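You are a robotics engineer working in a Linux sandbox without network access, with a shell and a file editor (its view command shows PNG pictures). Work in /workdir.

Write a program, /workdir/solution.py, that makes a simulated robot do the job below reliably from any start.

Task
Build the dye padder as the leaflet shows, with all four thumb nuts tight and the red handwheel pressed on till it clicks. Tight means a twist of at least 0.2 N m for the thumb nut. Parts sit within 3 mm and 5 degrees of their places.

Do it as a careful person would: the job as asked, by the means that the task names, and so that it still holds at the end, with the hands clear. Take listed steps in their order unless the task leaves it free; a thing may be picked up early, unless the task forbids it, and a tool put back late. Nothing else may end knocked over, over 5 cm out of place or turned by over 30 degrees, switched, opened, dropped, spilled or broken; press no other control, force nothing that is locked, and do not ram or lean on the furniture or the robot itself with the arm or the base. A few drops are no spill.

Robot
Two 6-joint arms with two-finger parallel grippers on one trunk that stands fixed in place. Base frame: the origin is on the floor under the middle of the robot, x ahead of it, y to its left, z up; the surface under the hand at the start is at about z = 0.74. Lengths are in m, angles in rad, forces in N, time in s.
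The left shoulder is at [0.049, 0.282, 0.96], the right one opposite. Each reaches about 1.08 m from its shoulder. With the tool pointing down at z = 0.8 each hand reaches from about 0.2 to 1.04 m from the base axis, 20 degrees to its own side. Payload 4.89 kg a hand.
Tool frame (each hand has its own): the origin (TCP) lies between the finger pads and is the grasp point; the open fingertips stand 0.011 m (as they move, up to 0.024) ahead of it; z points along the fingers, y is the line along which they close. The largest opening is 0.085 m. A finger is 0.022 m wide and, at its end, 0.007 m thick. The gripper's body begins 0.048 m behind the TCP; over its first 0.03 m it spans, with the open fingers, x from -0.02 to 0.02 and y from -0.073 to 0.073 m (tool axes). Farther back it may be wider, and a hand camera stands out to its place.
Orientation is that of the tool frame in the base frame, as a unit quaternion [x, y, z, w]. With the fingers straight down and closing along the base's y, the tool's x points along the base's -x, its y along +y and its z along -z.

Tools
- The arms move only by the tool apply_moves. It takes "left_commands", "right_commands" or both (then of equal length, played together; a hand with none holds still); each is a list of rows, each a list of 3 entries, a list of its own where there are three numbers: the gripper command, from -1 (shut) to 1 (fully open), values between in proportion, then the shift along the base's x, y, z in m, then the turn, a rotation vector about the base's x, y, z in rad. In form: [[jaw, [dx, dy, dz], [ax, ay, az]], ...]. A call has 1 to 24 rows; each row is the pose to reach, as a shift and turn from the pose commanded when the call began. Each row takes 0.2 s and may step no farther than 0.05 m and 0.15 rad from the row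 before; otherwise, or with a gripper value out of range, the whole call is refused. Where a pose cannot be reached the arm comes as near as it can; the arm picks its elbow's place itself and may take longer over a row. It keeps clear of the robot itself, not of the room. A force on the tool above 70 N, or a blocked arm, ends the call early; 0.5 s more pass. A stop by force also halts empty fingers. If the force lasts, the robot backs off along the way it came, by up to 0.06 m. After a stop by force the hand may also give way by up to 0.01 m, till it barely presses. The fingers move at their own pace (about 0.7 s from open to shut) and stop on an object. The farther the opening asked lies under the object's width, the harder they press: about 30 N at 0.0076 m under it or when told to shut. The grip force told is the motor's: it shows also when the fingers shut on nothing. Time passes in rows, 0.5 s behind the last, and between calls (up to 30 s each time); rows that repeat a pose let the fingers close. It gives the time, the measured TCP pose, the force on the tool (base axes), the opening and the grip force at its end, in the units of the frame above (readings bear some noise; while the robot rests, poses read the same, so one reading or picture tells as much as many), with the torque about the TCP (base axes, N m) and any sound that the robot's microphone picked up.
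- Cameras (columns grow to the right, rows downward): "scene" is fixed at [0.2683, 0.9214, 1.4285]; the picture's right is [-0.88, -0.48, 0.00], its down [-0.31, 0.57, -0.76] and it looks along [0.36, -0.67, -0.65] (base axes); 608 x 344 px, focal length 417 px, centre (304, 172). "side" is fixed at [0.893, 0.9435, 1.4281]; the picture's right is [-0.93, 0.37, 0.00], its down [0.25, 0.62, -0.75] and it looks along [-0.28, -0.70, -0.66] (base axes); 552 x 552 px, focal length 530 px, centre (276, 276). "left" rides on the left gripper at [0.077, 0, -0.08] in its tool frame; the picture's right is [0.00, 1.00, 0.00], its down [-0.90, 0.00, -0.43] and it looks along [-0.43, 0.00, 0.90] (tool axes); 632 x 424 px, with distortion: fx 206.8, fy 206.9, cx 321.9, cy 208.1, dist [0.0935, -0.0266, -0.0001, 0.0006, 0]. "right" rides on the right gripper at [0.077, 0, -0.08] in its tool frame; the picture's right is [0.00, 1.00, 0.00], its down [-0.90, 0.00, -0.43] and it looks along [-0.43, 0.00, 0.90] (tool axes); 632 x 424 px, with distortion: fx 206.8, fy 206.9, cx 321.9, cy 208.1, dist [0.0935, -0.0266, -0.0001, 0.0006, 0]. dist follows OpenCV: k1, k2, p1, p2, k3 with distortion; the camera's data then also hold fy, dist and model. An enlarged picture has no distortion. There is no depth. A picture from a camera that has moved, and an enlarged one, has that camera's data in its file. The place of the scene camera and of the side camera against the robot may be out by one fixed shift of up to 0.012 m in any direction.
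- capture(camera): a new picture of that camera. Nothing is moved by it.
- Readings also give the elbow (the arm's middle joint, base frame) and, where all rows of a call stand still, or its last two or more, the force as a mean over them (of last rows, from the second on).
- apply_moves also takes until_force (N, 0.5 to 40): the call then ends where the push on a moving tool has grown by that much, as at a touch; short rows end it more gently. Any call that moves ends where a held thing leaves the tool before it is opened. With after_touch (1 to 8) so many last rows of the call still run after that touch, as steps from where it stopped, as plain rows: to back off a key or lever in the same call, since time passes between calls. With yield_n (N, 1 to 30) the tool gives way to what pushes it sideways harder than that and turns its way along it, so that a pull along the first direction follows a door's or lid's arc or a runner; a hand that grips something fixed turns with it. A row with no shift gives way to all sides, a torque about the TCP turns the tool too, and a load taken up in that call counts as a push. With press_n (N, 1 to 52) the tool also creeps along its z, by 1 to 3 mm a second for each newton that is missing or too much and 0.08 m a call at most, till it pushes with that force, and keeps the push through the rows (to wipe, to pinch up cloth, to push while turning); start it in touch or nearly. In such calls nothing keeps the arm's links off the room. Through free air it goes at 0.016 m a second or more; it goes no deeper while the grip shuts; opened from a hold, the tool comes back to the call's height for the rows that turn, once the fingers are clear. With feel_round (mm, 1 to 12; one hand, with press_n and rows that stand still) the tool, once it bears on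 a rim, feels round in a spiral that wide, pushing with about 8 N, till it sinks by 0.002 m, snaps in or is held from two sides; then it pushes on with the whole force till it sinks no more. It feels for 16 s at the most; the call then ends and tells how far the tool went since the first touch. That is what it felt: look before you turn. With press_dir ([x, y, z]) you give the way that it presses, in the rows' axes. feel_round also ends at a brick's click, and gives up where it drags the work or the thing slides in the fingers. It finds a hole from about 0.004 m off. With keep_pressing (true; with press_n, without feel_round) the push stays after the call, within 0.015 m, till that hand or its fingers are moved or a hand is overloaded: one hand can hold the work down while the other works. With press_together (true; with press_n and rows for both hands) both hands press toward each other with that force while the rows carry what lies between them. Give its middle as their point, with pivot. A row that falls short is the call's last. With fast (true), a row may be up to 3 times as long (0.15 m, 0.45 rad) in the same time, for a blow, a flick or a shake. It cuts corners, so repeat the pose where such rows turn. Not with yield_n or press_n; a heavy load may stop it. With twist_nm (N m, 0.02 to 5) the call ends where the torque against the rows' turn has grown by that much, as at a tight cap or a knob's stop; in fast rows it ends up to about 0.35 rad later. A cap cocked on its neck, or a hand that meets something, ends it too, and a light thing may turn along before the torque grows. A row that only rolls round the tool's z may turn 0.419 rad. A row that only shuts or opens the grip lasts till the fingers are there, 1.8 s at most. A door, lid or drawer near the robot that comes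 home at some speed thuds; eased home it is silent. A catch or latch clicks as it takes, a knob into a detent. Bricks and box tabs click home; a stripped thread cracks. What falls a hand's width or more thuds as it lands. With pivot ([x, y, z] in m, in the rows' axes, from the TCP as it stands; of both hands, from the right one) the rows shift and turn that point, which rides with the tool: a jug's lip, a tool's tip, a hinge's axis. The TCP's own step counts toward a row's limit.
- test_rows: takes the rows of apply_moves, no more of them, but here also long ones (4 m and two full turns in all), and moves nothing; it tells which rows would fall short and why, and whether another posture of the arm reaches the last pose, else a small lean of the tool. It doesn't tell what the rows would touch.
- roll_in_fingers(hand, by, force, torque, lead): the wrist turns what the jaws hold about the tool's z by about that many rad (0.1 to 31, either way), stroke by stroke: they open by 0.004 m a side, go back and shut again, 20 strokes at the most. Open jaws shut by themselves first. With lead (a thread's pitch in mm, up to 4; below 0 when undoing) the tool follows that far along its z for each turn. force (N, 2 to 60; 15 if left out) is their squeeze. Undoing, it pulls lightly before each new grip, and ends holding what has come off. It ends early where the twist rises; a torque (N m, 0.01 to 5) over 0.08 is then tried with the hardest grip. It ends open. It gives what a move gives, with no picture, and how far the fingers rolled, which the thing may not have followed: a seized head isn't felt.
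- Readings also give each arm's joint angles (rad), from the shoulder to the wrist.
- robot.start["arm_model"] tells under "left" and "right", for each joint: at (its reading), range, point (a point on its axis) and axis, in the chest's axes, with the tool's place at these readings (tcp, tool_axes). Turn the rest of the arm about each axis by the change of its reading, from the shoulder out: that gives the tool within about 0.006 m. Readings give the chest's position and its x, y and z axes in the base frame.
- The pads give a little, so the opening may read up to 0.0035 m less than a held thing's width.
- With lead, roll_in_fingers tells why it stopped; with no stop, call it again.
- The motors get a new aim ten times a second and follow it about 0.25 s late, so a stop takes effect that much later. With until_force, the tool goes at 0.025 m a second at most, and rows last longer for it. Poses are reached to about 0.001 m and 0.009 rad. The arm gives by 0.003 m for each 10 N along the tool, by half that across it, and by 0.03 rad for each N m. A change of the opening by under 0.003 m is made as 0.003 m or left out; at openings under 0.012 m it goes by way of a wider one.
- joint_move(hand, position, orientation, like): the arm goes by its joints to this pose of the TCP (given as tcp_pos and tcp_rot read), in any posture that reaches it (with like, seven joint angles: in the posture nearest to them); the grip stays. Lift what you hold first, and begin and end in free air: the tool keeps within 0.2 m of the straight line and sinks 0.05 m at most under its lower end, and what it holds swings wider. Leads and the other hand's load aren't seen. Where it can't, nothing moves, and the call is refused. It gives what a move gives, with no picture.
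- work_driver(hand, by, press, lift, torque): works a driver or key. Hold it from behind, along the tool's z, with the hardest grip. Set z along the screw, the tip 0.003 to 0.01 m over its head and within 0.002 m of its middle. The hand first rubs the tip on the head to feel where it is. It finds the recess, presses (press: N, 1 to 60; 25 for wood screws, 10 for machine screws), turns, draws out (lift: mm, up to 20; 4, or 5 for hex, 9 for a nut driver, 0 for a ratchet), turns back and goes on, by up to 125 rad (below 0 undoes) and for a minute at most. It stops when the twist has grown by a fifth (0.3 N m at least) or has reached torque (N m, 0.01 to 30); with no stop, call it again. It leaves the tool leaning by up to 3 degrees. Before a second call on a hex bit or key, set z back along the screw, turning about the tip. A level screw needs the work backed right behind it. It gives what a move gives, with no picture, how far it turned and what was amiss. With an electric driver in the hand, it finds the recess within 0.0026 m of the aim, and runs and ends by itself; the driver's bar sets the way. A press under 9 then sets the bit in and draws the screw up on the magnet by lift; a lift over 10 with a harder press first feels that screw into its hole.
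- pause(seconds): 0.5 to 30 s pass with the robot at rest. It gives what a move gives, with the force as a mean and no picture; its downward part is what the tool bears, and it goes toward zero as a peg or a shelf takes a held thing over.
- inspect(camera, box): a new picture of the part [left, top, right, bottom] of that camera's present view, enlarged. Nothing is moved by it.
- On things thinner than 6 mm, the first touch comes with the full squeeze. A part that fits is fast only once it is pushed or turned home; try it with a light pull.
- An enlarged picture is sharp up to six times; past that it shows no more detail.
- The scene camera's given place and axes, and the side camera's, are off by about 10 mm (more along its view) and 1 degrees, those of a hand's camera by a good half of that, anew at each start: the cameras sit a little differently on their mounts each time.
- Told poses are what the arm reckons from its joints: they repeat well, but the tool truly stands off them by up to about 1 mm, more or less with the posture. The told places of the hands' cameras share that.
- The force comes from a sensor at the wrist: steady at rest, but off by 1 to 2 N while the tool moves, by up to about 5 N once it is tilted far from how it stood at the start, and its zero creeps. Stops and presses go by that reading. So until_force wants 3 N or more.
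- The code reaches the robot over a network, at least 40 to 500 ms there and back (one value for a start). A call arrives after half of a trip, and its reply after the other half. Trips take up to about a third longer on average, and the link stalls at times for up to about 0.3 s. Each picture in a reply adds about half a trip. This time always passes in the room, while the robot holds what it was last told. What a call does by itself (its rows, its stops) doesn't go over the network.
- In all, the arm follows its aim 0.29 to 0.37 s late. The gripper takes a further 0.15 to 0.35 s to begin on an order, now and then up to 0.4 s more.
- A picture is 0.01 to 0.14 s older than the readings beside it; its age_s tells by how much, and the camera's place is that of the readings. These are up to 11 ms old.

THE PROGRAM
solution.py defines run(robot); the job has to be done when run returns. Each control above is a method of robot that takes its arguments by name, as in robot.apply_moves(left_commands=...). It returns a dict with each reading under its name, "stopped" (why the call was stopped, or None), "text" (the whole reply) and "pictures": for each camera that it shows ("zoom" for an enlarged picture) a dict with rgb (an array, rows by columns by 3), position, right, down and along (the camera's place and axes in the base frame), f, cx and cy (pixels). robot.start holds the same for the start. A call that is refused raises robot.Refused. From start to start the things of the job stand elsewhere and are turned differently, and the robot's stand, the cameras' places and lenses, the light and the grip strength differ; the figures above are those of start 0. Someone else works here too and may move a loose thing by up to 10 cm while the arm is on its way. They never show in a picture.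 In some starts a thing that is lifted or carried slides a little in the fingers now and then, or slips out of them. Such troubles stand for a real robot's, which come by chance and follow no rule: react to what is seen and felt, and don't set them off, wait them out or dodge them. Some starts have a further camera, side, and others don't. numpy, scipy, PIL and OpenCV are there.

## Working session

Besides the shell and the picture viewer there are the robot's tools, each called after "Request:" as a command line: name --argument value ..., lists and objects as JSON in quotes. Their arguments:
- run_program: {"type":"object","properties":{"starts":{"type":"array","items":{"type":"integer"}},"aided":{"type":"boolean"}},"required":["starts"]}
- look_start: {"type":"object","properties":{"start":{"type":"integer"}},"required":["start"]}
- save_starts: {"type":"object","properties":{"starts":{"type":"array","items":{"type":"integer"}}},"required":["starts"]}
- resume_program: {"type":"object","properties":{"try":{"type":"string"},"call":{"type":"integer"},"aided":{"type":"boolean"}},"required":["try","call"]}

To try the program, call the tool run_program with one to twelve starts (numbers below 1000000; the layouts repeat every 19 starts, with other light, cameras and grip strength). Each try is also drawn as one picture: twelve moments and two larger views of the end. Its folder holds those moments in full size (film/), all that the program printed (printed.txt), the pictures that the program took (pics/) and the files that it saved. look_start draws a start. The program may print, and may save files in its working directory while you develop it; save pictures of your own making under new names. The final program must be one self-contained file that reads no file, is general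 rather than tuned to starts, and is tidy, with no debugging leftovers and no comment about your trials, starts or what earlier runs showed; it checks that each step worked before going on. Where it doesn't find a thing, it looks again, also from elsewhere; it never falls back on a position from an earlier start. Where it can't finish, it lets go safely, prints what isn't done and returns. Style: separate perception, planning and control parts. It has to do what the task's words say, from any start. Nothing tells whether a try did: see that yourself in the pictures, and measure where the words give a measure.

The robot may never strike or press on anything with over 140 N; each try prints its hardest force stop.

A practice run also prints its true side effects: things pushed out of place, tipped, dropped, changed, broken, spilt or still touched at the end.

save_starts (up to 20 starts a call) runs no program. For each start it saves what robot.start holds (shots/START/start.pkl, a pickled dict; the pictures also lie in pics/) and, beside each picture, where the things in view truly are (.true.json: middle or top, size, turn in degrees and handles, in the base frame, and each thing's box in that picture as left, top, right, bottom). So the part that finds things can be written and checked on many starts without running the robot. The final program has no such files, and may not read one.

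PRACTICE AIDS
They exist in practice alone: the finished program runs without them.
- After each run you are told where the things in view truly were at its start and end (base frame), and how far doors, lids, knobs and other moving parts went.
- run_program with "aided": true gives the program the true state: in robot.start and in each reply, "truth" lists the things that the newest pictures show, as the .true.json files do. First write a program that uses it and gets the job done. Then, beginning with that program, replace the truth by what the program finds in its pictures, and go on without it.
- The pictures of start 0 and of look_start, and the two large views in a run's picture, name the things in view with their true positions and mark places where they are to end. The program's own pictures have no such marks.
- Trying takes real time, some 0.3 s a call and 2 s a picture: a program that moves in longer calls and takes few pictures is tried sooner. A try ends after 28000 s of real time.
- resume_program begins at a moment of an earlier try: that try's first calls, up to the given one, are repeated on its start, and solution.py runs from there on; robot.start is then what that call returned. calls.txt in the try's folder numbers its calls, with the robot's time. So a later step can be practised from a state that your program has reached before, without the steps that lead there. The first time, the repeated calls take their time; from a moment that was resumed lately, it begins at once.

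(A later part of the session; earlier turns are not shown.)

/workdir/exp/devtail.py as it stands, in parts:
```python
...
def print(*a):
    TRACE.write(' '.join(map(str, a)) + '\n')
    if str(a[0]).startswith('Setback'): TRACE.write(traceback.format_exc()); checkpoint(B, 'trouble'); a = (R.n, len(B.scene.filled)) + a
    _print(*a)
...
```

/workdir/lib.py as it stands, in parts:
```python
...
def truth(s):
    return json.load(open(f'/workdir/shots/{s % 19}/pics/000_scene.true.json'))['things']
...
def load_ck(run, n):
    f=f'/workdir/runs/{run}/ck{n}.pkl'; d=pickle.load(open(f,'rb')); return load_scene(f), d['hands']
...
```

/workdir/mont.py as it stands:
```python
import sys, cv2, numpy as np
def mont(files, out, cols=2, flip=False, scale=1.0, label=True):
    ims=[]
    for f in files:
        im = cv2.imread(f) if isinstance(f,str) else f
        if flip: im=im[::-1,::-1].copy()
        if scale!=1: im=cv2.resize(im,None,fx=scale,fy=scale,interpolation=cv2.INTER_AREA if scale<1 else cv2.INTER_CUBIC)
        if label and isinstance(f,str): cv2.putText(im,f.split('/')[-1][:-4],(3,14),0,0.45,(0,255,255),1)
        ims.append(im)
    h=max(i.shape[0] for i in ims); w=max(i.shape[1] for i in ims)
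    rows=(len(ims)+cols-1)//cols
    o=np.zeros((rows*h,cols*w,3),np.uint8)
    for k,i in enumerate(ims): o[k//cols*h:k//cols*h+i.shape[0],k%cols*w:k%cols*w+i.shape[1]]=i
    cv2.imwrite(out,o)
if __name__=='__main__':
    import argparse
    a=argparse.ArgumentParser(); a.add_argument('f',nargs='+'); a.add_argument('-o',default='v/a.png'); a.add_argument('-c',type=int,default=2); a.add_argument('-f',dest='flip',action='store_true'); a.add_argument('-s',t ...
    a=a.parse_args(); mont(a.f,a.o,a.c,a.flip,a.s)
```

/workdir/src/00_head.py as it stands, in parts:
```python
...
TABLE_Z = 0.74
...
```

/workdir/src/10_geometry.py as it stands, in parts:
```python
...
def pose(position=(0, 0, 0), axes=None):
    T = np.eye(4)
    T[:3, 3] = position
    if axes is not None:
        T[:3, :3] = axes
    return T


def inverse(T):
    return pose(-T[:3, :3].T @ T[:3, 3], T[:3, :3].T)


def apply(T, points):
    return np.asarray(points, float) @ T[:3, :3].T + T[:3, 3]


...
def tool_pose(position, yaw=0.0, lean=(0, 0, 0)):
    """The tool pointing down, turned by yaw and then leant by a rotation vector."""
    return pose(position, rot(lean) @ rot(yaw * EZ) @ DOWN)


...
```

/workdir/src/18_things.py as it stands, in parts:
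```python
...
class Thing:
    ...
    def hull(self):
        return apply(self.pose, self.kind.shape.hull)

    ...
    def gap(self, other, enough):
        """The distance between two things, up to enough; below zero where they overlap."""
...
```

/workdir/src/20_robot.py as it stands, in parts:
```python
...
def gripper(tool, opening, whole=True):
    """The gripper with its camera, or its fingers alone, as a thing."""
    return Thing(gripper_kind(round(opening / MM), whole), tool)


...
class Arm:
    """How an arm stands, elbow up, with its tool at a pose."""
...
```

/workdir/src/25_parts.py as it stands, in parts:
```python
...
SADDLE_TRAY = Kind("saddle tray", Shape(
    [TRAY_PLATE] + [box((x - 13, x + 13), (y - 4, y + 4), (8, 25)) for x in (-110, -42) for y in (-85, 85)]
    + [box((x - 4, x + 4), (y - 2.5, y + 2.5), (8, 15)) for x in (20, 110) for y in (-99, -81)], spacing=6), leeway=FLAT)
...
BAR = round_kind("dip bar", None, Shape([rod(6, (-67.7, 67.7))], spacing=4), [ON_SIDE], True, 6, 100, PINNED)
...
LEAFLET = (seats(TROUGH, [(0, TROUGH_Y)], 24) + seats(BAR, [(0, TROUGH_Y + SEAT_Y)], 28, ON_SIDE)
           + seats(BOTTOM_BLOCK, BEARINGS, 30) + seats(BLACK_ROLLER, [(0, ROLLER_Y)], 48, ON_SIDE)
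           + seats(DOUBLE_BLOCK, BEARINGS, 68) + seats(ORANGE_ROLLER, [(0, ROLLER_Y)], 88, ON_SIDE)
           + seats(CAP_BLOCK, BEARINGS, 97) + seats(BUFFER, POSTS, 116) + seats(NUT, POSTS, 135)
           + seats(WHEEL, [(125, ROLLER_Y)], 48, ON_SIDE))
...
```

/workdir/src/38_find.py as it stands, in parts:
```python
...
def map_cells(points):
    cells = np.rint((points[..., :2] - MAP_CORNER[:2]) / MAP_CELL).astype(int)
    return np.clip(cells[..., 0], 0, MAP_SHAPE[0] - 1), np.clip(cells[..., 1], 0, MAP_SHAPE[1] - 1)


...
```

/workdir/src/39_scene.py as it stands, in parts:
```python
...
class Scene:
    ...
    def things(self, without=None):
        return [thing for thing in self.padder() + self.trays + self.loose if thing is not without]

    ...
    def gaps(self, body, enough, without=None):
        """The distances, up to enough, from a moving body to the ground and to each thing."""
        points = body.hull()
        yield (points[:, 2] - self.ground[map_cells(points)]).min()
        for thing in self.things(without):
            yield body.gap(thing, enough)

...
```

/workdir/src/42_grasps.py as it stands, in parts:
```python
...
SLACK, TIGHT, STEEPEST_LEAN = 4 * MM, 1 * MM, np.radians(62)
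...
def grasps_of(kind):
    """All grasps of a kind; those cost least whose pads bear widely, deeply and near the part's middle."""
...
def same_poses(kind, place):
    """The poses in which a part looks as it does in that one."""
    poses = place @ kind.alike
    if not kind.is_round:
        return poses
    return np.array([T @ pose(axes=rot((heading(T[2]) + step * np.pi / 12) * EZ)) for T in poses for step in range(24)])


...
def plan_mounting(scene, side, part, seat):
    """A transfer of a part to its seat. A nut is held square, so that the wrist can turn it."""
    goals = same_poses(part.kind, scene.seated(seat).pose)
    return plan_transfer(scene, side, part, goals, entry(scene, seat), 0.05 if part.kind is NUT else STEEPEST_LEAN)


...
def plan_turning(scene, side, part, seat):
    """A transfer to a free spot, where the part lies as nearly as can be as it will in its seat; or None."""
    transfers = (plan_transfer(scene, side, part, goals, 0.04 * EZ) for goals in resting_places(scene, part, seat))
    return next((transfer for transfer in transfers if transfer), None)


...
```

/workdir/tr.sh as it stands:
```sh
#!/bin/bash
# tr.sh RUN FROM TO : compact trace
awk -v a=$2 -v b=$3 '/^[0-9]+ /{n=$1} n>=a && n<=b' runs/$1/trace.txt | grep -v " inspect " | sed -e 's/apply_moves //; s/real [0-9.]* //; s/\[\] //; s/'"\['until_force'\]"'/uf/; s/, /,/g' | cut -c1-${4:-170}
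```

```bash
cd /workdir; for r in runs/021_*; do echo "== $r"; grep -v "^ " $r/printed.txt | cut -c1-150; done; cat lib.py
```

```text
== runs/021_start101
128 0 Setback: the left arm was held up: stopped in row 19 (left hand): the held thing left the tool; the commanded pose is now the measured one.
222 0 Setback: the left arm was held up: stopped in row 16 (left hand): the held thing left the tool; the commanded pose is now the measured one.
359 1 Setback: the dip bar can't be gripped.
445 1 Setback: the dip bar can't be gripped.
531 1 Setback: the dip bar can't be gripped.
617 1 Setback: the dip bar can't be gripped.
703 1 Setback: the dip bar can't be gripped.
filled 1 calls 704 robot 1474 real 2277
== runs/021_start102
128 0 Setback: the left arm was held up: stopped in row 19 (left hand): the held thing left the tool; the commanded pose is now the measured one.
229 0 Setback: the base is no longer where it was seen.
698 11 Setback: the spring buffer can't be gripped.
784 11 Setback: the spring buffer can't be gripped.
886 11 Setback: the spring buffer has slid too far in the fingers.
999 11 Setback: the spring buffer can't be gripped.
1085 11 Setback: the spring buffer can't be gripped.
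filled 11 calls 1086 robot 1709 real 2953
== runs/021_start103
505 12 Setback: the spring buffer is no longer where it was seen.
filled 19 calls 822 robot 2109 real 3914
== runs/021_start104
176 1 Setback: the dip bar can't be gripped.
262 1 Setback: the dip bar can't be gripped.
348 1 Setback: the dip bar can't be gripped.
434 1 Setback: the dip bar can't be gripped.
520 1 Setback: the dip bar can't be gripped.
filled 1 calls 521 robot 952 real 1726
== runs/021_start106
193 1 Setback: the dip bar can't be gripped.
587 10 Setback: the spring buffer slipped out of the fingers.
698 10 Setback: the spring buffer slipped out of the fingers.
791 10 Setback: the spring buffer slipped out of the fingers.
882 10 Setback: the right arm was held up: stopped in row 1 (right hand): the held thing left the tool; the commanded pose is now the measured one.
964 10 Setback: no spring buffer is to be seen.
filled 10 calls 965 robot 1527 real 2981
== runs/021_start107
193 1 Setback: the dip bar can't be gripped.
279 1 Setback: the dip bar can't be gripped.
365 1 Setback: the dip bar can't be gripped.
451 1 Setback: the dip bar can't be gripped.
537 1 Setback: the dip bar can't be gripped.
filled 1 calls 538 robot 946 real 1567
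== runs/021_start109
128 0 Setback: the left arm was held up: stopped in row 20 (left hand): the held thing left the tool; the commanded pose is now the measured one.
293 1 Setback: the dip bar can't be gripped.
379 1 Setback: the dip bar can't be gripped.
465 1 Setback: the dip bar can't be gripped.
551 1 Setback: the dip bar can't be gripped.
637 1 Setback: the dip bar can't be gripped.
filled 1 calls 638 robot 972 real 1779
== runs/021_start111
465 11 Setback: the spring buffer does not sit in the fingers as it should.
622 13 Setback: the right arm was held up: stopped in row 1 (right hand): the held thing left the tool; the commanded pose is now the measured one.
704 13 Setback: no spring buffer is to be seen.
784 13 Setback: no spring buffer is to be seen.
864 13 Setback: no spring buffer is to be seen.
944 13 Setback: no spring buffer is to be seen.
filled 13 calls 945 robot 1413 real 2269
== runs/021_start112
465 11 Setback: the spring buffer slipped out of the fingers.
604 13 Setback: no spring buffer is to be seen.
684 13 Setback: no spring buffer is to be seen.
764 13 Setback: no spring buffer is to be seen.
844 13 Setback: no spring buffer is to be seen.
924 13 Setback: no spring buffer is to be seen.
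filled 13 calls 925 robot 1525 real 2318
== runs/021_start113
128 0 Setback: the left arm was held up: stopped in row 11 (left hand): the held thing left the tool; the commanded pose is now the measured one.
349 3 Setback: the bottom block slipped out of the fingers.
431 3 Setback: no bottom block is to be seen.
511 3 Setback: no bottom block is to be seen.
591 3 Setback: no bottom block is to be seen.
671 3 Setback: no bottom block is to be seen.
filled 3 calls 672 robot 1064 real 1802
== runs/021_start96
129 0 Setback: the left arm was held up: stopped in row 9 (left hand): the held thing left the tool; the commanded pose is now the measured one.
579 11 Setback: the right arm was held up: stopped in row 1 (right hand): the held thing left the tool; the commanded pose is now the measured one.
749 12 Setback: the right arm was held up: stopped in row 1 (right hand): the held thing left the tool; the commanded pose is now the measured one.
830 12 Setback: no spring buffer is to be seen.
910 12 Setback: no spring buffer is to be seen.
990 12 Setback: no spring buffer is to be seen.
1070 12 Setback: no spring buffer is to be seen.
filled 12 calls 1071 robot 1940 real 3006
== runs/021_start99
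128 0 Setback: the left arm was held up: stopped in row 23 (left hand): the held thing left the tool; the commanded pose is now the measured one.
222 0 Setback: the left arm was held up: stopped in row 21 (left hand): the held thing left the tool; the commanded pose is now the measured one.
316 0 Setback: the left arm was held up: stopped in row 23 (left hand): the held thing left the tool; the commanded pose is now the measured one.
410 0 Setback: the left arm was held up: stopped in row 12 (left hand): the held thing left the tool; the commanded pose is now the measured one.
530 1 Setback: the dip bar can't be gripped.
665 2 Setback: the left arm fell short.
666 2 Setback: the bottom block slipped out of the fingers.
788 2 Setback: the bottom block has slid too far in the fingers.
935 2 Setback: the bottom block does not go home.
1078 2 Setback: the bottom block does not go home.
filled 2 calls 1086 robot 2276 real 3815
import glob, time, pickle, json, sys
from mont import mont
import numpy as np, cv2
def _load(g, upto='99'):
    for f in sorted(glob.glob('/workdir/src/[0-9]*.py')):
        if f.split('/')[-1][:2] <= upto: exec(compile(open(f).read(), f, 'exec'), g)
_load(globals())
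np.set_printoptions(precision=2, suppress=True, linewidth=200)
def loadlog(d):
    L = pickle.load(open(d + '/log.pkl', 'rb'))
    for p in L: p['rgb'] = cv2.imdecode(p['rgb'], 1)
    return L
def truth(s):
    return json.load(open(f'/workdir/shots/{s % 19}/pics/000_scene.true.json'))['things']
def pictures(run, s, tag=None, cal=None):
    L = loadlog(f'/workdir/runs/{run}_start{s}'); cal = cal or pickle.load(open(f'/workdir/cal{run}.pkl', 'rb')); out = []
    white = {h: np.median([np.median(p['rgb'].reshape(-1, 3), 0) for p in L if p['tag'] == 'cal' and p['hand'] == h], 0) for h in ('left', 'right')}
    for p in L:
        if tag is None or p['tag'] == tag:
            M = cal[s, p['hand']]
            if M.shape != (4, 4): M = CAMERA_MOUNT @ pose(M[:3], rot(M[3:6]))
            q = Picture(p, M, white[p['hand']], p['width']); q.tag = p['tag']; q.hand = p['hand']; out.append(q)
    return out
def overlay(p, things, screens=(), k=2, crop=True, gamma=0.8, pad=12):
    im = cv2.resize(np.clip(255 * (p.rgb[:, :, ::-1] / 255.) ** gamma, 0, 255).astype(np.uint8), None, fx=k, fy=k, interpolation=cv2.INTER_CUBIC); U = []
    for t in things:
        X, _, b, _ = visible_outline(p, t, screens); u = (p.project(X) + .5) * k - .5; U.append(u)
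        for (x, y), bb in zip(u, b): cv2.circle(im, (int(x * 8), int(y * 8)), 8, (255, 0, 255) if bb else (255, 255, 0), -1, cv2.LINE_AA, 3)
    U = np.concatenate(U) if U else []
    if crop and len(U):
        lo = np.maximum(U.min(0) - pad * k, 0).astype(int); hi = (U.max(0) + pad * k).astype(int); im = im[lo[1]:hi[1], lo[0]:hi[0]]
    return im.copy()
def tile(ims, out, W=1600, H=None):
    if H: ims = [cv2.resize(i, None, fx=H / i.shape[0], fy=H / i.shape[0], interpolation=cv2.INTER_AREA if H < i.shape[0] else cv2.INTER_CUBIC) for i in ims]
    rows = [[]]
    for i in ims:
        i = i[:, :W]
        if sum(j.shape[1] + 2 for j in rows[-1]) + i.shape[1] > W: rows.append([])
        rows[-1].append(i)
    rows = [r for r in rows if r]
    o = np.zeros((sum(max(i.shape[0] for i in r) + 2 for r in rows), max(sum(i.shape[1] + 2 for i in r) for r in rows), 3), np.uint8); y = 0
    for r in rows:
        x = 0
        for i in r: o[y:y + i.shape[0], x:x + i.shape[1]] = i; x += i.shape[1] + 2
        y += max(i.shape[0] for i in r) + 2
    cv2.imwrite(out, o)
def label(im, text):
    cv2.putText(im, text, (2, 11), 0, .42, (0, 0, 0), 3); cv2.putText(im, text, (2, 11), 0, .42, (0, 255, 255), 1); return im
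KINDS={k.name:k for k in PARTS+[BASE,TRAY,PEG_TRAY,SADDLE_TRAY]}
def save_scene(sc,f):
    enc=lambda t:(t.kind.name,t.pose,t.score)
    pickle.dump(dict(table=sc.table,ground=sc.ground.astype(np.float32),base=enc(sc.base),trays=[enc(t) for t in sc.trays],loose=[enc(t) for t in sc.loose],n=len(sc.filled)),open(f,'wb'))
def load_scene(f):
    d=pickle.load(open(f,'rb')); sc=Scene()
    def dec(e): t=Thing(KINDS[e[0]],e[1]); t.score=e[2]; return t
    sc.table=d['table']; sc.ground=d['ground']; sc.high_ground=highest_around(sc.ground,.05); sc.base=dec(d['base']); sc.trays=[dec(e) for e in d['trays']]; sc.loose=[dec(e) for e in d['loose']]; sc.filled=LEAFLET[:d['n']]
    return sc
def dec(e):
    if not e: return None
    t=Thing(KINDS[e[0]],e[1]); t.score=e[2]; return t
def runpics(run, want=None):
    f=open(f'/workdir/runs/{run}/pics.pkl','rb'); out=[]
    while True:
        try: d=pickle.load(f)
        except Exception: return out
        if want and not want(d): continue
        d['rgb']=cv2.imdecode(d['rgb'],1); p=Picture(d,d['mount'],d['white'],d['width'])
        p.tags,p.hand,p.call,p.held=d['tags'],d['hand'],d['call'],dec(d['held']); sc=p.scene=Scene(); s=d['scene']
        sc.base=dec(s['base']); sc.trays=[dec(e) for e in s['trays']]; sc.loose=[dec(e) for e in s['loose']]; sc.filled=LEAFLET[:s['n']]
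        p.carried=p.held and Thing(p.held.kind,p.tool@p.held.pose); out.append(p)
def load_ck(run, n):
    f=f'/workdir/runs/{run}/ck{n}.pkl'; d=pickle.load(open(f,'rb')); return load_scene(f), d['hands']
def show(T): return f"{T[:3,3]} lean {np.degrees(lean_and_yaw(T)[0][:2])} yaw {np.degrees(lean_and_yaw(T)[1]):.0f}"
```

```bash
cd /workdir; for s in 104 107; do grep -n "FOUND\|refind\|Setback" runs/021_start$s/trace.txt | head -12 | cut -c1-260; done; cat > t40.py <<'E'
from lib import *
for run,n in (('021_start104',176),('021_start107',193),('021_start101',359),('021_start109',293),('021_start106',193),('021_start99',530)):
    sc,h=load_ck(run,n)
    bar=[t for t in sc.loose if t.kind is BAR][0]
    print(run,'bar',bar.position*1000,bar.pose[:3,2],bar.score, 'ground', (sc.ground[map_cells(bar.hull())].max()-TABLE_Z)*1000, [ (t.kind.name, round(bar.gap(t,0.03)*1000,1)) for t in sc.things(bar) if bar.gap(t,0.03)<0.03])
    print('   truth',[ (t.get('name'),t.get('middle')) for t in truth(int(run.split('start')[1])) if 'bar' in t.get('name','')])
    for side in (1,-1):
        print('  ',side, Arm(side,tool_pose(bar.position)).span, bool(plan_mounting(sc,side,bar,LEAFLET[1])), bool(plan_turning(sc,side,bar,LEAFLET[1])))
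E
python t40.py
```

```text
115:FOUND base 0.74 (749 172 741); cap block 0.87 (819 -246 757); trough 0.86 (809 560 760); thumb nut 0.81 (660 -169 757); black roller 0.80 (693 466 770); double block 0.79 (829 -97 768); double block 0.79 (825 -147 768); cap block 0.79 (682 -36 758); orange
148:  refind trough 0.85 seen 1.00 moved [-0.5  0.3  0.3 -1.9 -3.5 -0.1]
149:  refind trough 0.72 seen 1.00 moved [-0.5  0.4  0.3 -7.5 -2.7  0.1]
150:  refind trough 0.85 seen 1.00 moved [-0.  -0.  -0.   0.1 -0.2  0.1]
196:  refind dip bar 0.70 seen 0.96 moved [-0.  -0.3  0.  -0.   0.  -1.3]
197:  refind dip bar 0.70 seen 0.95 moved [-0.  -0.1  0.  -0.   0.  -2.9]
198:Setback: the dip bar can't be gripped.
294:FOUND base 0.68 (529 136 741); cap block 0.85 (819 -246 757); thumb nut 0.83 (660 -169 757); bottom block 0.81 (831 -47 766); thumb nut 0.81 (738 -125 757); bottom block 0.81 (834 3 767); orange roller 0.80 (626 462 770); thumb nut 0.79 (709 -179 757); bla
304:  refind dip bar 0.63 seen 0.98 moved [-0.4 -0.1 -0.   0.  -0.  13.8]
305:  refind dip bar 0.63 seen 0.98 moved [-0.  -0.  -0.   0.  -0.   0.9]
306:Setback: the dip bar can't be gripped.
402:FOUND base 0.71 (529 136 741); cap block 0.84 (819 -246 757); bottom block 0.82 (834 3 768); thumb nut 0.82 (661 -169 757); bottom block 0.81 (831 -47 768); cap block 0.81 (682 -36 758); orange roller 0.81 (626 462 770); double block 0.79 (825 -146 768); s
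115:FOUND base 0.80 (705 291 740); trough 0.91 (854 639 761); orange roller 0.86 (616 595 770); cap block 0.85 (805 -158 756); handwheel 0.84 (643 -147 766); black roller 0.84 (682 595 771); bottom block 0.83 (817 54 766); cap block 0.81 (818 -95 756); spring 
170:  refind trough 0.91 seen 1.00 moved [-0.1 -0.2  0.3  0.3  0.5  0. ]
171:  refind trough 0.77 seen 1.00 moved [-0.2 -0.2  0.3 -0.  -0.2  0.1]
172:  refind trough 0.91 seen 1.00 moved [-0.  -0.   0.  -0.1  0.2 -0. ]
213:  refind dip bar 0.66 seen 0.96 moved [-0.2 -0.7  0.   0.  -0.  10.4]
214:  refind dip bar 0.69 seen 0.96 moved [-0.1  0.   0.   0.  -0.  -0.8]
215:Setback: the dip bar can't be gripped.
311:FOUND base 0.74 (473 158 740); cap block 0.90 (805 -158 756); orange roller 0.86 (615 594 770); bottom block 0.85 (817 54 766); cap block 0.83 (817 -95 756); black roller 0.83 (683 595 770); handwheel 0.83 (643 -147 766); spring buffer 0.81 (732 -151 757);
321:  refind dip bar 0.66 seen 0.95 moved [ 0.9 -0.3  0.  -0.   0.   0.3]
322:  refind dip bar 0.68 seen 0.95 moved [ 0.  -0.1  0.   0.  -0.  -2. ]
323:Setback: the dip bar can't be gripped.
419:FOUND base 0.74 (473 158 741); orange roller 0.88 (615 594 770); cap block 0.86 (805 -158 756); black roller 0.85 (682 595 771); bottom block 0.84 (818 55 766); thumb nut 0.83 (686 -2 757); handwheel 0.82 (643 -147 766); thumb nut 0.81 (687 85 757); thumb 
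021_start104 bar [805.09 381.07 753.  ] [1.   0.04 0.  ] 0.700215846078933 ground 0.0 [('saddle tray', np.float64(-0.9))]
   truth [('dip bar', None)]
   1 0.6349365178654364 False False
   -1 0.9863941707221568 False False
021_start107 bar [790.14 506.6  753.  ] [1.   0.01 0.  ] 0.6873649333545581 ground 0.0 [('saddle tray', np.float64(-0.8)), ('black roller', np.float64(29.6))]
   truth [('dip bar', None)]
   1 0.6239281922301991 False False
   -1 1.0726348288867391 False False
021_start101 bar [746.47 454.79 753.  ] [1.   0.04 0.  ] 0.6043574686616985 ground 0.0 [('saddle tray', np.float64(-0.7)), ('black roller', np.float64(29.4))]
   truth [('dip bar', None)]
   1 0.575225929307063 False False
   -1 1.0044861984443432 False False
021_start109 bar [690.91 495.92 753.  ] [-1.    0.08 -0.  ] 0.6179444415026918 ground 0.0 [('saddle tray', np.float64(-0.8)), ('black roller', np.float64(29.3))]
   truth [('dip bar', None)]
   1 0.5223498289752732 False False
   -1 1.004692723800001 False False
021_start106 bar [836.   505.13 753.  ] [-1.    0.06  0.  ] 0.6826155209992307 ground 0.0 [('saddle tray', np.float64(-1.7)), ('black roller', np.float64(29.1))]
   truth [('dip bar', None)]
   1 0.6699856112502688 False False
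   -1 1.100596075678008 False False
021_start99 bar [844.93 502.74 753.  ] [0.99 0.1  0.  ] 0.7091645836417221 ground 0.0 [('saddle tray', np.float64(-0.6))]
   truth [('dip bar', None)]
   1 0.6787206584621621 False False
   -1 1.1045518136377355 False False
```

```bash
cd /workdir; cat > t40.py <<'E'
from lib import *
import pprint
pprint.pprint([t for t in truth(104) if 'bar' in t.get('name','') or 'tray' in t.get('name','')])
for run,n in (('021_start104',176),('021_start107',193)):
    sc,h=load_ck(run,n)
    bar=[t for t in sc.loose if t.kind is BAR][0]
    tray=[t for t in sc.trays if t.kind is SADDLE_TRAY][0]
    print('bar in tray',apply(inverse(tray.pose),bar.position)*1000, tray.pose[2,3])
    out=[]
    for g in grasps_of(BAR):
        for P in same_poses(BAR,bar.pose):
            T=P@g.tool
            if T[2,2]<-0.99:
                out.append((round(g.cost,2),round((T[2,3]-TABLE_Z)*1000,1), [round(x*1000,1) for x in sc.gaps(gripper(T,g.opening),SLACK) if x<SLACK]))
    print(sorted(set(map(str,out)))[:20])
E
python t40.py
```

```text
[{'box': [236, 81, 271, 107],
  'centre': [0.804, 0.381, 0.754],
  'foot_top_z': [0.747, 0.76],
  'name': 'dip bar',
  'size': [0.012, 0.012, 0.136],
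  'tilt': 90,
  'yaw': 93.0}]
bar in tray [ 63.67 -89.74  13.12] 0.7399137700426341
['(np.float64(0.53), np.float64(26.0), [np.float64(1.7), np.float64(-3.1)])', '(np.float64(0.58), np.float64(29.0), [np.float64(-3.2)])', '(np.float64(0.63), np.float64(31.0), [np.float64(-1.2)])', '(np.float64(0.71), np.float64(26.0), [np.float64(1.7), np.float64(-3.1)])', '(np.float64(0.71), np.float64(33.0), [np.float64(0.8)])', '(np.float64(0.76), np.float64(29.0), [np.float64(-3.2)])', '(np.float64(0.81), np.float64(31.0), [np.float64(-1.2)])', '(np.float64(0.89), np.float64(33.0), [np.float64(0.8)])']
bar in tray [ 62.65 -89.3   13.19] 0.7397933372289376
['(np.float64(0.53), np.float64(26.0), [np.float64(1.7), np.float64(-3.0)])', '(np.float64(0.58), np.float64(29.0), [np.float64(-3.2)])', '(np.float64(0.63), np.float64(31.0), [np.float64(-1.2)])', '(np.float64(0.71), np.float64(26.0), [np.float64(1.7), np.float64(-3.0)])', '(np.float64(0.71), np.float64(33.0), [np.float64(0.8)])', '(np.float64(0.76), np.float64(29.0), [np.float64(-3.1)])', '(np.float64(0.76), np.float64(29.0), [np.float64(-3.2)])', '(np.float64(0.81), np.float64(31.0), [np.float64(-1.1)])', '(np.float64(0.81), np.float64(31.0), [np.float64(-1.2)])', '(np.float64(0.89), np.float64(33.0), [np.float64(0.8)])', '(np.float64(0.89), np.float64(33.0), [np.float64(0.9)])']
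```

```bash
cd /workdir; for s in 99 101 113 96 104; do echo "== $s"; ./tr.sh 021_start$s 122 134 210 | grep -v "^  File\|^    \|Traceback"; done
```

```text
== 99
122 left 1 t=226.0 F[0.0,0.2,0.4] M[-0.04,0.0,-0.01] w0.0244 g0.1 p[0.869,0.1974,0.973]  
123 left 14 t=229.8 F[0.4,-0.3,0.3] M[0.04,0.06,0.01] w0.0244 g0.1 p[0.7899,0.2241,0.9178]  
124 left 18 uf t=234.5 F[0.6,-0.2,1.2] M[0.03,0.09,0.01] w0.0244 g0.0 p[0.7898,0.224,0.8479]  
125 left 1 t=236.2 F[-2.9,0.8,1.4] M[-0.05,0.15,0.01] w0.008 g28.8 p[0.7891,0.2241,0.8479]  
126 left 24 t=241.5 F[0.0,0.3,0.0] M[-0.04,0.02,0.01] w0.0 g21.0 p[0.5729,0.2232,0.8482] {'stopped': 'stopped in row 23 (left hand): the held thing left the tool; the commanded pose is now the measured one','st
127 left 1 t=243.1 F[0.4,0.2,-0.1] M[-0.03,0.06,-0.01] w0.0239 g0.0 p[0.5732,0.2231,0.8481]  
128 left 3 t=244.8 F[0.6,-0.7,0.0] M[0.1,0.09,0.0] w0.0239 g0.1 p[0.5729,0.2235,0.9181]  
Setback: the left arm was held up: stopped in row 23 (left hand): the held thing left the tool; the commanded pose is now the measured one.
<run_path>.Trouble: the left arm was held up: stopped in row 23 (left hand): the held thing left the tool; the commanded pose is now the measured one
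CHECKPOINT 128 trouble filled 0
129 left 1 t=246.8 F[0.6,-0.6,-0.1] M[0.08,0.09,0.01] w0.0851 g0.1 p[0.5729,0.2235,0.9179]  
130 left 21 t=252.1 F[0.2,-0.5,0.1] M[0.08,0.03,0.0] w0.0851 g0.0 p[0.4788,0.8404,1.0302]  
132 left 4 t=254.6 F[0.1,-0.2,0.8] M[0.02,0.02,0.01] w0.0851 g0.0 p[0.4793,0.7406,1.0302]  
134 left 4 t=257.1 F[0.2,0.4,-0.1] M[-0.06,0.04,0.0] w0.0851 g0.0 p[0.48,0.6399,1.03]  
== 101
122 left 1 t=242.2 F[-0.2,0.3,0.0] M[-0.05,-0.04,-0.02] w0.024 g0.0 p[0.7582,0.149,0.9732]  
123 left 6 t=244.5 F[-0.2,0.1,0.5] M[-0.01,-0.05,-0.02] w0.024 g0.0 p[0.6266,0.2778,0.918]  
124 left 18 uf t=249.3 F[-0.2,0.1,0.5] M[-0.03,-0.04,-0.01] w0.024 g0.0 p[0.627,0.2773,0.8479]  
125 left 1 t=251.1 F[0.0,0.6,0.2] M[-0.04,-0.01,0.0] w0.008 g39.4 p[0.627,0.2774,0.8479]  
126 left 24 t=255.8 F[-0.4,0.3,0.7] M[-0.04,-0.06,-0.03] w0.0 g31.0 p[0.4609,0.2066,0.8475] {'stopped': 'stopped in row 19 (left hand): the held thing left the tool; the commanded pose is now the measured one',
127 left 1 t=257.8 F[-0.1,0.5,0.5] M[-0.07,0.0,-0.03] w0.024 g0.0 p[0.4606,0.2066,0.8476]  
128 left 3 t=259.6 F[-0.5,-0.1,-0.5] M[0.01,-0.09,-0.04] w0.024 g0.0 p[0.4605,0.2063,0.9177]  
Setback: the left arm was held up: stopped in row 19 (left hand): the held thing left the tool; the commanded pose is now the measured one.
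<run_path>.Trouble: the left arm was held up: stopped in row 19 (left hand): the held thing left the tool; the commanded pose is now the measured one
CHECKPOINT 128 trouble filled 0
129 left 1 t=261.9 F[-0.6,0.1,-0.5] M[-0.01,-0.11,-0.04] w0.0852 g0.0 p[0.4604,0.2063,0.9177]  
130 left 16 t=266.4 F[0.0,0.0,0.2] M[0.0,0.0,-0.05] w0.0852 g0.0 p[0.4759,0.8403,1.0298]  
132 left 4 t=269.2 F[-0.4,0.7,-0.5] M[-0.09,-0.06,-0.03] w0.0852 g0.1 p[0.4763,0.7405,1.0298]  
134 left 4 t=272.1 F[-0.4,0.9,0.6] M[-0.11,-0.06,-0.05] w0.0852 g0.2 p[0.4766,0.6408,1.0294]  
== 113
122 left 1 t=186.2 F[0.1,0.2,0.1] M[-0.03,0.02,0.02] w0.0237 g0.1 p[0.6467,0.0695,0.9724]  
123 left 19 t=190.8 F[0.6,0.1,0.1] M[0.0,0.08,0.01] w0.0237 g0.0 p[0.5373,0.1484,0.9178]  
124 left 18 uf t=195.2 F[0.0,-0.6,0.2] M[0.09,0.0,0.02] w0.0237 g0.0 p[0.5373,0.1489,0.8474]  
125 left 1 t=196.5 F[0.8,-1.8,-0.3] M[0.05,-0.05,0.0] w0.0081 g28.3 p[0.5375,0.1486,0.8475]  
126 left 14 t=199.3 F[0.6,-0.3,-0.6] M[0.07,0.12,0.01] w0.0 g23.6 p[0.4319,0.1489,0.8479] {'stopped': 'stopped in row 11 (left hand): the held thing left the tool; the commanded pose is now the measured one','s
127 left 1 t=200.7 F[0.8,-0.8,-0.6] M[0.13,0.13,0.01] w0.0239 g0.1 p[0.432,0.1488,0.8478]  
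128 left 3 t=202.0 F[0.7,-0.6,0.1] M[0.07,0.09,0.0] w0.0239 g0.0 p[0.4312,0.1495,0.918]  
Setback: the left arm was held up: stopped in row 11 (left hand): the held thing left the tool; the commanded pose is now the measured one.
<run_path>.Trouble: the left arm was held up: stopped in row 11 (left hand): the held thing left the tool; the commanded pose is now the measured one
CHECKPOINT 128 trouble filled 0
129 left 1 t=203.8 F[0.1,-0.8,-0.4] M[0.1,-0.01,0.0] w0.0853 g0.0 p[0.4319,0.149,0.9178]  
130 left 22 t=209.0 F[0.5,0.0,-0.4] M[0.02,0.05,-0.01] w0.0853 g0.1 p[0.4762,0.8404,1.0293]  
132 left 4 t=210.8 F[0.4,0.6,-0.5] M[-0.07,0.08,0.0] w0.0853 g0.0 p[0.4761,0.7401,1.0295]  
134 left 4 t=212.7 F[-0.2,0.1,-0.5] M[0.0,-0.03,0.0] w0.0853 g0.0 p[0.4762,0.6407,1.0294]  
== 96
122 left 1 t=213.1 F[0.1,-0.6,-0.3] M[0.08,0.03,0.0] w0.024 g0.0 p[0.6686,0.1229,0.9728]  
123 left 13 t=216.7 F[-0.2,-0.6,-0.9] M[0.09,-0.04,-0.01] w0.024 g0.1 p[0.6176,0.322,0.9177]  
124 left 18 uf t=221.3 F[-0.1,-0.4,-0.2] M[0.07,-0.01,0.0] w0.024 g0.2 p[0.6175,0.3222,0.8471]  
125 left 1 t=223.1 F[0.9,-0.3,0.6] M[0.06,0.01,-0.02] w0.008 g37.9 p[0.6177,0.3222,0.847]  
126 left 24 t=229.0 F[12.0,0.5,0.2] M[0.22,-0.28,0.02] w0.008 g37.8 p[0.4031,0.2353,0.8465]  
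127 left 9 t=231.7 F[0.2,0.0,-0.2] M[0.0,0.05,0.0] w0.0 g30.6 p[0.3219,0.2039,0.8469] {'stopped': 'stopped in row 9 (left hand): the held thing left the tool; the commanded pose is now the measured one','stoppe
128 left 1 t=233.3 F[0.1,0.0,0.2] M[0.02,0.02,0.0] w0.024 g0.2 p[0.3219,0.2038,0.847]  
129 left 3 t=234.9 F[-0.4,-0.5,-0.5] M[0.09,-0.05,-0.01] w0.024 g0.1 p[0.3212,0.2048,0.9172]  
Setback: the left arm was held up: stopped in row 9 (left hand): the held thing left the tool; the commanded pose is now the measured one.
<run_path>.Trouble: the left arm was held up: stopped in row 9 (left hand): the held thing left the tool; the commanded pose is now the measured one
CHECKPOINT 129 trouble filled 0
130 left 1 t=237.0 F[-0.3,-0.5,-0.4] M[0.09,-0.04,-0.01] w0.0852 g0.0 p[0.3212,0.2047,0.9171]  
131 left 16 t=241.2 F[-0.2,-0.1,-0.3] M[0.01,-0.03,0.0] w0.0852 g0.0 p[0.4757,0.8409,1.0292]  
133 left 4 t=243.6 F[0.4,-0.1,-0.3] M[0.02,0.08,0.0] w0.0852 g0.0 p[0.4768,0.7411,1.0291]  
== 104
122 left 1 t=210.2 F[-0.1,0.4,0.3] M[-0.06,-0.03,0.0] w0.0239 g0.1 p[0.7823,0.0561,0.9729]  
123 left 6 t=212.3 F[-0.1,-0.4,-0.3] M[0.08,-0.03,0.01] w0.0239 g0.1 p[0.6793,0.2208,0.9179]  
124 left 18 uf t=216.8 F[-0.1,0.3,0.5] M[-0.06,-0.05,0.01] w0.0239 g0.0 p[0.6799,0.2205,0.8477]  
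125 left 1 t=218.6 F[0.1,0.8,0.9] M[-0.03,0.01,0.03] w0.008 g41.6 p[0.68,0.2207,0.8477]  
126 left 24 t=224.3 F[12.1,5.0,0.6] M[0.09,-0.21,-0.06] w0.008 g41.4 p[0.4706,0.1162,0.8466]  
127 left 3 t=225.8 F[14.2,5.9,0.3] M[0.05,-0.17,-0.03] w0.008 g41.7 p[0.4437,0.1029,0.847]  
128 left 1 t=227.7 F[0.5,0.6,0.3] M[-0.08,0.05,0.02] w0.0235 g0.0 p[0.4437,0.1029,0.847]  
129 left 3 t=229.2 F[0.2,0.5,0.0] M[-0.08,-0.01,0.0] w0.0235 g0.1 p[0.4389,0.1009,0.9179]  
130 left 1 t=231.3 F[0.1,0.5,0.0] M[-0.09,-0.03,0.0] w0.0853 g0.0 p[0.4389,0.1008,0.9179]  
131 left 7 t=233.7 F[0.0,0.5,0.0] M[-0.09,-0.03,0.01] w0.0853 g0.0 p[0.6069,0.2101,0.9728]  
133 left 5 t=236.1 F[1.4,-0.2,0.2] M[0.03,0.16,0.0] w0.0853 g0.1 p[0.4816,0.1371,0.969]  
```

```bash
cd /workdir; f() { ./tr.sh $1 $2 $3 ${4:-150} | grep -v "^  File\|^    \|Traceback\|run_path"; }; echo 106; f 021_start106 555 587;  echo 112; f 021_start112 440 465; echo 96; f 021_start96 560 579
```

```text
106
555 left 2 ['press_n','feel_round','press_dir'] t=977.7 F[-0.7,-0.1,2.5] M[-0.06,-0.2,-0.02] w0.08 g40.5 p[0.4324,0.2047,0.8511] {'stopped': 'stopped 
556 left 3 uf t=979.0 F[-0.7,-0.3,2.0] M[-0.03,-0.22,-0.04] w0.08 g40.7 p[0.4325,0.2047,0.8511]  TOUCH
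  <genexpr> cap block 0.78 seen 1.00 moved [ 0.2  0.1  0.   1.6  2.3 -0.2]
  <genexpr> cap block 0.78 seen 0.94 moved [ 0.2  0.1  0.1  3.9  7.8 -0.1]
SLIDE True
558 left 1 t=980.5 F[-0.9,-0.3,1.5] M[0.0,-0.22,-0.04] w0.0851 g0.0 p[0.4325,0.2047,0.8511]  
559 left 4 t=982.0 F[-0.3,-0.3,0.6] M[0.04,-0.09,-0.03] w0.0851 g0.1 p[0.4324,0.2049,0.9098]  
560 left 7 t=984.2 F[-0.3,-0.1,0.2] M[0.02,-0.05,-0.02] w0.0851 g0.0 p[0.4991,0.2696,0.9228]  
562 left 4 t=985.8 F[0.5,0.8,-0.3] M[-0.1,0.07,-0.01] w0.0851 g0.0 p[0.4205,0.2097,0.9201]  
564 left 4 t=987.5 F[0.0,0.2,-0.1] M[-0.01,-0.01,-0.02] w0.0851 g0.1 p[0.4701,0.1225,0.9221]  
  refit_base base 0.82 seen 0.44 moved [ 0.5 -0.3 -0.3 -0.9  0.2 -5. ]
SEATED 9 cap block 0.89 [-0.2 -0.2  1.3] 1.3 mm 0.7 deg
CHECKPOINT 565  filled 10
566 left 13 t=991.1 F[0.4,0.7,0.9] M[-0.07,0.06,0.0] w0.0851 g0.0 p[0.7129,0.1561,0.8154]  
568 left 3 t=992.7 F[0.1,0.5,0.5] M[-0.05,0.01,0.01] w0.0851 g0.0 p[0.6373,0.1088,0.8135]  
570 left 3 t=994.2 F[-0.2,0.1,0.2] M[-0.01,-0.05,-0.02] w0.0851 g0.0 p[0.6752,0.0289,0.8153]  
  refind spring buffer 0.89 seen 0.70 moved [ 0.   1.5  1.1 -0.5 20.7 -2.3]
  refind spring buffer 0.91 seen 0.70 moved [ 0.   0.   0.   0.  -0.7  0.7]
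572 left 1 t=998.5 F[-0.1,0.1,-0.1] M[-0.01,-0.02,-0.01] w0.0256 g0.1 p[0.6751,0.0289,0.8153]  
573 left 8 t=1000.9 F[-0.5,0.0,0.2] M[0.02,-0.09,0.0] w0.0256 g0.1 p[0.6668,0.1125,0.8063]  
574 left 14 uf t=1004.4 F[-0.5,0.8,0.8] M[-0.09,-0.12,0.07] w0.0256 g0.0 p[0.6467,0.1118,0.7708]  
575 left 1 t=1005.8 F[-0.5,0.6,0.7] M[-0.06,-0.1,0.05] w0.0167 g3.1 p[0.6467,0.1119,0.7709]  
576 left 6 t=1007.8 F[-0.5,0.7,0.3] M[-0.07,-0.09,0.04] w0.0167 g3.7 p[0.6469,0.112,0.8108]  
577 left 24 t=1013.5 F[-0.5,-0.4,0.3] M[0.11,0.02,0.1] w0.0167 g3.5 p[0.5793,0.174,0.9485]  
578 left 3 t=1014.8 F[0.2,1.0,0.8] M[0.05,0.09,-0.06] w0.0167 g3.9 p[0.5795,0.1739,0.9179]  
  <genexpr> spring buffer 0.76 seen 0.57 moved [-0.  -0.  -0.1 -0.5  0.6 -0. ]
  <genexpr> spring buffer 0.77 seen 0.55 moved [ -0.2   0.9   0.1 -40.8 -16.9   0.1]
  refit_base base 0.76 seen 0.26 moved [ 1.  -0.4 -0.   0.1  0.  -9.2]
581 left 2 t=1016.3 F[-1.1,0.6,-0.6] M[-0.06,-0.07,0.11] w0.0167 g3.7 p[0.5808,0.1725,0.9123]  
582 left 2 t=1017.4 F[-0.9,0.0,-0.9] M[-0.06,-0.06,0.1] w0.0167 g3.8 p[0.58,0.1725,0.9081]  
583 left 8 uf t=1019.6 F[0.0,0.0,-0.3] M[0.01,0.02,0.01] w0.0173 g6.1 p[0.5798,0.1725,0.9016]  TOUCH
584 left 2 ['press_n','feel_round','press_dir'] t=1029.2 F[-0.9,0.5,0.2] M[-0.07,-0.1,0.1] w0.0177 g5.6 p[0.5804,0.1746,0.8626] {'stopped': 'stopped i
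  <genexpr> spring buffer 0.07 seen 0.59 moved [ 0.   0.   0.   0.1 -0.1  0. ]
  <genexpr> spring buffer 0.09 seen 0.68 moved [ 1.2 -2.5  2.2 90.3 37.9 -0. ]
587 left 2 ['press_n','feel_round','press_dir'] t=1038.7 F[-0.1,2.5,-0.6] M[-0.03,-0.07,0.14] w0.0173 g4.4 p[0.5785,0.1773,0.859] {'stopped': 'stopped
Setback: the spring buffer slipped out of the fingers.
CHECKPOINT 587 trouble filled 10
112
440 right 2 t=843.6 F[0.0,1.5,0.5] M[-0.11,0.05,-0.12] w0.0167 g3.3 p[0.5892,0.1802,0.9217]  
441 right 2 t=844.9 F[-0.4,2.2,0.4] M[-0.19,0.0,-0.14] w0.0167 g3.6 p[0.5884,0.1794,0.9167]  
442 right 8 uf t=847.3 F[0.1,2.5,0.8] M[-0.18,0.08,-0.2] w0.0172 g4.1 p[0.5883,0.1793,0.9056]  
443 right 6 uf t=849.4 F[0.3,2.0,0.1] M[-0.18,0.05,-0.19] w0.0172 g4.8 p[0.5887,0.179,0.8822]  
444 right 8 uf t=851.9 F[2.8,1.5,4.9] M[-0.21,0.06,-0.2] w0.0172 g4.4 p[0.5885,0.179,0.874]  
  <genexpr> spring buffer 0.49 seen 0.84 moved [ 0.1 -0.2  0.   2.4  1.  -0. ]
  <genexpr> spring buffer 0.78 seen 0.82 moved [-0.  -0.4  3.8  0.5 -1.5 -0. ]
SLIDE True
446 right 1 t=854.2 F[0.8,2.2,0.6] M[-0.17,0.15,-0.23] w0.0253 g0.0 p[0.5886,0.1791,0.874]  
447 right 4 t=855.9 F[-0.4,2.0,-0.2] M[-0.21,-0.04,-0.15] w0.0253 g0.0 p[0.5883,0.1789,0.9124]  
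448 right 1 t=858.0 F[-0.3,1.7,0.3] M[-0.15,0.0,-0.13] w0.0847 g0.1 p[0.5883,0.1788,0.9124]  
449 right 21 t=863.1 F[0.8,-0.5,0.8] M[0.05,0.1,0.01] w0.0847 g0.1 p[0.6108,0.2587,0.9207]  
451 right 3 t=865.0 F[0.5,-0.1,1.1] M[0.0,0.07,0.01] w0.0847 g0.0 p[0.6054,0.1696,0.9211]  
453 right 3 t=866.9 F[0.0,-0.9,1.5] M[0.12,-0.01,0.01] w0.0847 g0.0 p[0.6923,0.153,0.9235]  
  refit_base base 0.81 seen 0.29 moved [-0.2 -0.3 -0.3 -0.3  0.1 -4.9]
SEATED 10 spring buffer 0.90 [ 0.2 -0.2  1.2] 1.2 mm 0.5 deg
CHECKPOINT 454  filled 11
455 right 13 t=870.9 F[0.9,0.0,1.3] M[0.0,0.12,0.02] w0.0847 g0.0 p[0.6949,-0.0759,0.8265]  
457 right 3 t=872.8 F[0.3,-0.6,1.1] M[0.07,0.03,0.02] w0.0847 g0.0 p[0.6523,-0.1538,0.824]  
459 right 3 t=874.7 F[-0.4,-0.2,1.4] M[0.01,-0.05,0.0] w0.0847 g0.1 p[0.7236,-0.2065,0.8261]  
  refind spring buffer 0.92 seen 1.00 moved [ -0.2  -0.3   0.4 -12.9  -0.3  -0.1]
  refind spring buffer 0.91 seen 1.00 moved [ 0.  -0.  -0.   1.6 -0.7  0. ]
461 right 1 t=880.0 F[-0.2,-0.4,1.6] M[0.05,-0.04,0.01] w0.0264 g0.1 p[0.7236,-0.2062,0.8262]  
462 right 4 t=881.6 F[1.2,-0.6,1.4] M[0.09,0.17,0.0] w0.0264 g0.0 p[0.6487,-0.1542,0.8193]  
463 right 14 uf t=885.4 F[1.1,-0.5,1.7] M[0.06,0.15,0.01] w0.0264 g0.1 p[0.6486,-0.1542,0.7799]  
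464 right 1 t=886.6 F[-2.1,0.2,8.2] M[0.4,0.27,0.01] w0.0156 g24.1 p[0.6485,-0.1543,0.78]  
465 right 6 t=887.6 F[0.8,-0.7,0.9] M[0.08,0.1,-0.01] w0.0172 g4.4 p[0.6489,-0.1545,0.7916] {'stopped': 'stopped in row 2 (right hand): the held thing
Setback: the spring buffer slipped out of the fingers.
CHECKPOINT 465 trouble filled 11
96
  <genexpr> spring buffer 0.36 seen 0.68 moved [ 0.2 -0.1  0.  -0.4  0.2 -0. ]
  <genexpr> spring buffer 0.75 seen 0.65 moved [  0.5   0.3   1.9 -23.5  19.9  -0.1]
SLIDE True
561 right 1 t=1121.7 F[0.7,0.4,0.1] M[-0.04,0.08,0.01] w0.0256 g0.1 p[0.3437,0.1557,0.8756]  
562 right 4 t=1123.5 F[0.0,0.1,-0.1] M[-0.02,0.0,-0.01] w0.0256 g0.0 p[0.3436,0.1551,0.913]  
563 right 1 t=1125.6 F[0.6,-0.1,-0.4] M[0.01,0.07,0.0] w0.0852 g0.0 p[0.3436,0.1551,0.9132]  
564 right 4 t=1127.4 F[1.2,0.7,-0.4] M[-0.1,0.15,0.0] w0.0852 g0.2 p[0.3291,0.2449,0.922]  
566 right 3 t=1129.5 F[0.5,0.5,-0.2] M[-0.08,0.07,0.01] w0.0852 g0.2 p[0.3457,0.1586,0.9231]  
568 right 3 t=1131.6 F[1.0,-0.1,-0.6] M[0.01,0.1,0.0] w0.0852 g0.1 p[0.4339,0.1623,0.9249]  
  refit_base base 0.74 seen 0.30 moved [-0.1  0.9 -0.   0.2 -0.1  9.6]
SEATED 10 spring buffer 0.91 [-0.3 -0.3 -1.4] 1.4 mm 0.4 deg
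CHECKPOINT 569  filled 11
570 right 8 t=1134.8 F[-0.3,-0.2,0.7] M[0.01,-0.04,0.01] w0.0852 g0.1 p[0.6132,-0.0224,0.8253]  
572 right 3 t=1137.0 F[0.7,-0.2,0.1] M[0.02,0.09,0.01] w0.0852 g0.0 p[0.5789,-0.1038,0.8226]  
574 right 3 t=1139.1 F[0.8,0.2,0.2] M[-0.03,0.11,0.0] w0.0852 g0.1 p[0.6557,-0.1488,0.8257]  
  refind spring buffer 0.89 seen 1.00 moved [ 0.2  0.   0.2 -6.6  2.8 -0. ]
  refind spring buffer 0.89 seen 1.00 moved [ 0.   0.  -0.   1.8 -2.5  0. ]
576 right 1 t=1143.8 F[0.9,0.4,0.1] M[-0.07,0.13,-0.01] w0.0264 g0.0 p[0.6557,-0.1489,0.8258]  
577 right 4 t=1145.6 F[1.1,-0.6,0.0] M[0.1,0.14,-0.01] w0.0264 g0.0 p[0.5749,-0.1053,0.8186]  
578 right 14 uf t=1149.4 F[0.5,-0.3,0.2] M[0.04,0.07,0.0] w0.0264 g0.0 p[0.5751,-0.1053,0.7781]  
579 right 1 t=1151.7 F[1.0,0.3,0.6] M[-0.04,0.14,0.0] w0.0176 g3.1 p[0.5753,-0.1053,0.7785] {'stopped': 'stopped in row 1 (right hand): the held thing
Setback: the right arm was held up: stopped in row 1 (right hand): the held thing left the tool; the commanded pose is now the measured one.
CHECKPOINT 579 trouble filled 11
```

```bash
cd /workdir; cat t20.py; grep -n "^58[4-7] " runs/021_start106/trace.txt | cut -c1-700; grep -n "^46[45] " runs/021_start112/trace.txt | cut -c1-600;  grep -n "^579 " runs/021_start96/trace.txt | cut -c1-600; python t20.py 021_start106 571 579 585 586
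```

```text
from lib import *
run=sys.argv[1]; calls=list(map(int,sys.argv[2:]))
P=runpics(run,lambda d: d['call'] in calls)
ims=[]
for p in P:
    sc=p.scene
    th=[p.carried] if p.held else []
    if p.held: th=[fit(p.carried,[p],(),(4,2,1),IN_HAND,p.tool[:3,:3])]
    ims.append(label(overlay(p,th+sc.things(),sc.things()*0,k=1,crop=False),f'{p.call} {p.tags[2]}'))
    print(p.call,p.tool[:3,3],np.degrees(lean_and_yaw(p.tool)[0]),p.opening, p.held and inverse(p.held.pose)[:3,3]*1000)
tile(ims,'v/a.png',1900)
740:584 apply_moves left 2 ['press_n', 'feel_round', 'press_dir'] t=1029.2 real 31.1 F[-0.9, 0.5, 0.2] M[-0.07, -0.1, 0.1] w0.0177 g5.6 p[0.5804, 0.1746, 0.8626] {'stopped': 'stopped in row 2 (left hand): it sank and bears again, or is held from two sides; the commanded pose is now the measured one', 'the left tool went since the first touch': [0.0006, 0.0011, -0.0065], 'stopped in row 2 (left hand)': 'it sank and bears again, or is held from two sides; the commanded pose is now the measured one'} 
741:585 inspect left 0 [] t=None real 3.8 FNone MNone wNone gNone pNone  
744:586 inspect left 0 [] t=None real 1.4 FNone MNone wNone gNone pNone  
745:587 apply_moves left 2 ['press_n', 'feel_round', 'press_dir'] t=1038.7 real 42.1 F[-0.1, 2.5, -0.6] M[-0.03, -0.07, 0.14] w0.0173 g4.4 p[0.5785, 0.1773, 0.859] {'stopped': 'stopped in row 2 (left hand): the held thing left the tool; the commanded pose is now the measured one', 'the left tool went since the first touch': [-0.0018, 0.0027, -0.0031], 'stopped in row 2 (left hand)': 'the held thing left the tool; the commanded pose is now the measured one'} 
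594:464 apply_moves right 1 [] t=886.6 real 1.3 F[-2.1, 0.2, 8.2] M[0.4, 0.27, 0.01] w0.0156 g24.1 p[0.6485, -0.1543, 0.78]  
595:465 apply_moves right 6 [] t=887.6 real 2.1 F[0.8, -0.7, 0.9] M[0.08, 0.1, -0.01] w0.0172 g4.4 p[0.6489, -0.1545, 0.7916] {'stopped': 'stopped in row 2 (right hand): the held thing left the tool; the commanded pose is now the measured one', 'stopped in row 2 (right hand)': 'the held thing left the tool; the commanded pose is now the measured one'} 
734:579 apply_moves right 1 [] t=1151.7 real 3.5 F[1.0, 0.3, 0.6] M[-0.04, 0.14, 0.0] w0.0176 g3.1 p[0.5753, -0.1053, 0.7785] {'stopped': 'stopped in row 1 (right hand): the held thing left the tool; the commanded pose is now the measured one', 'stopped in row 1 (right hand)': 'the held thing left the tool; the commanded pose is now the measured one'} 
571 [0.67 0.03 0.82] [ 0.08 -0.04  0.  ] 0.0851 None
579 [0.58 0.17 0.92] [-54.28 -24.99   0.  ] 0.0167 [-21.93   0.    12.66]
585 [0.58 0.18 0.86] [-55.81 -23.94   0.  ] 0.0177 [-22.3   -0.06  12.99]
586 [0.58 0.18 0.86] [-55.79 -23.93   0.  ] 0.0177 [-22.3   -0.06  12.99]
```

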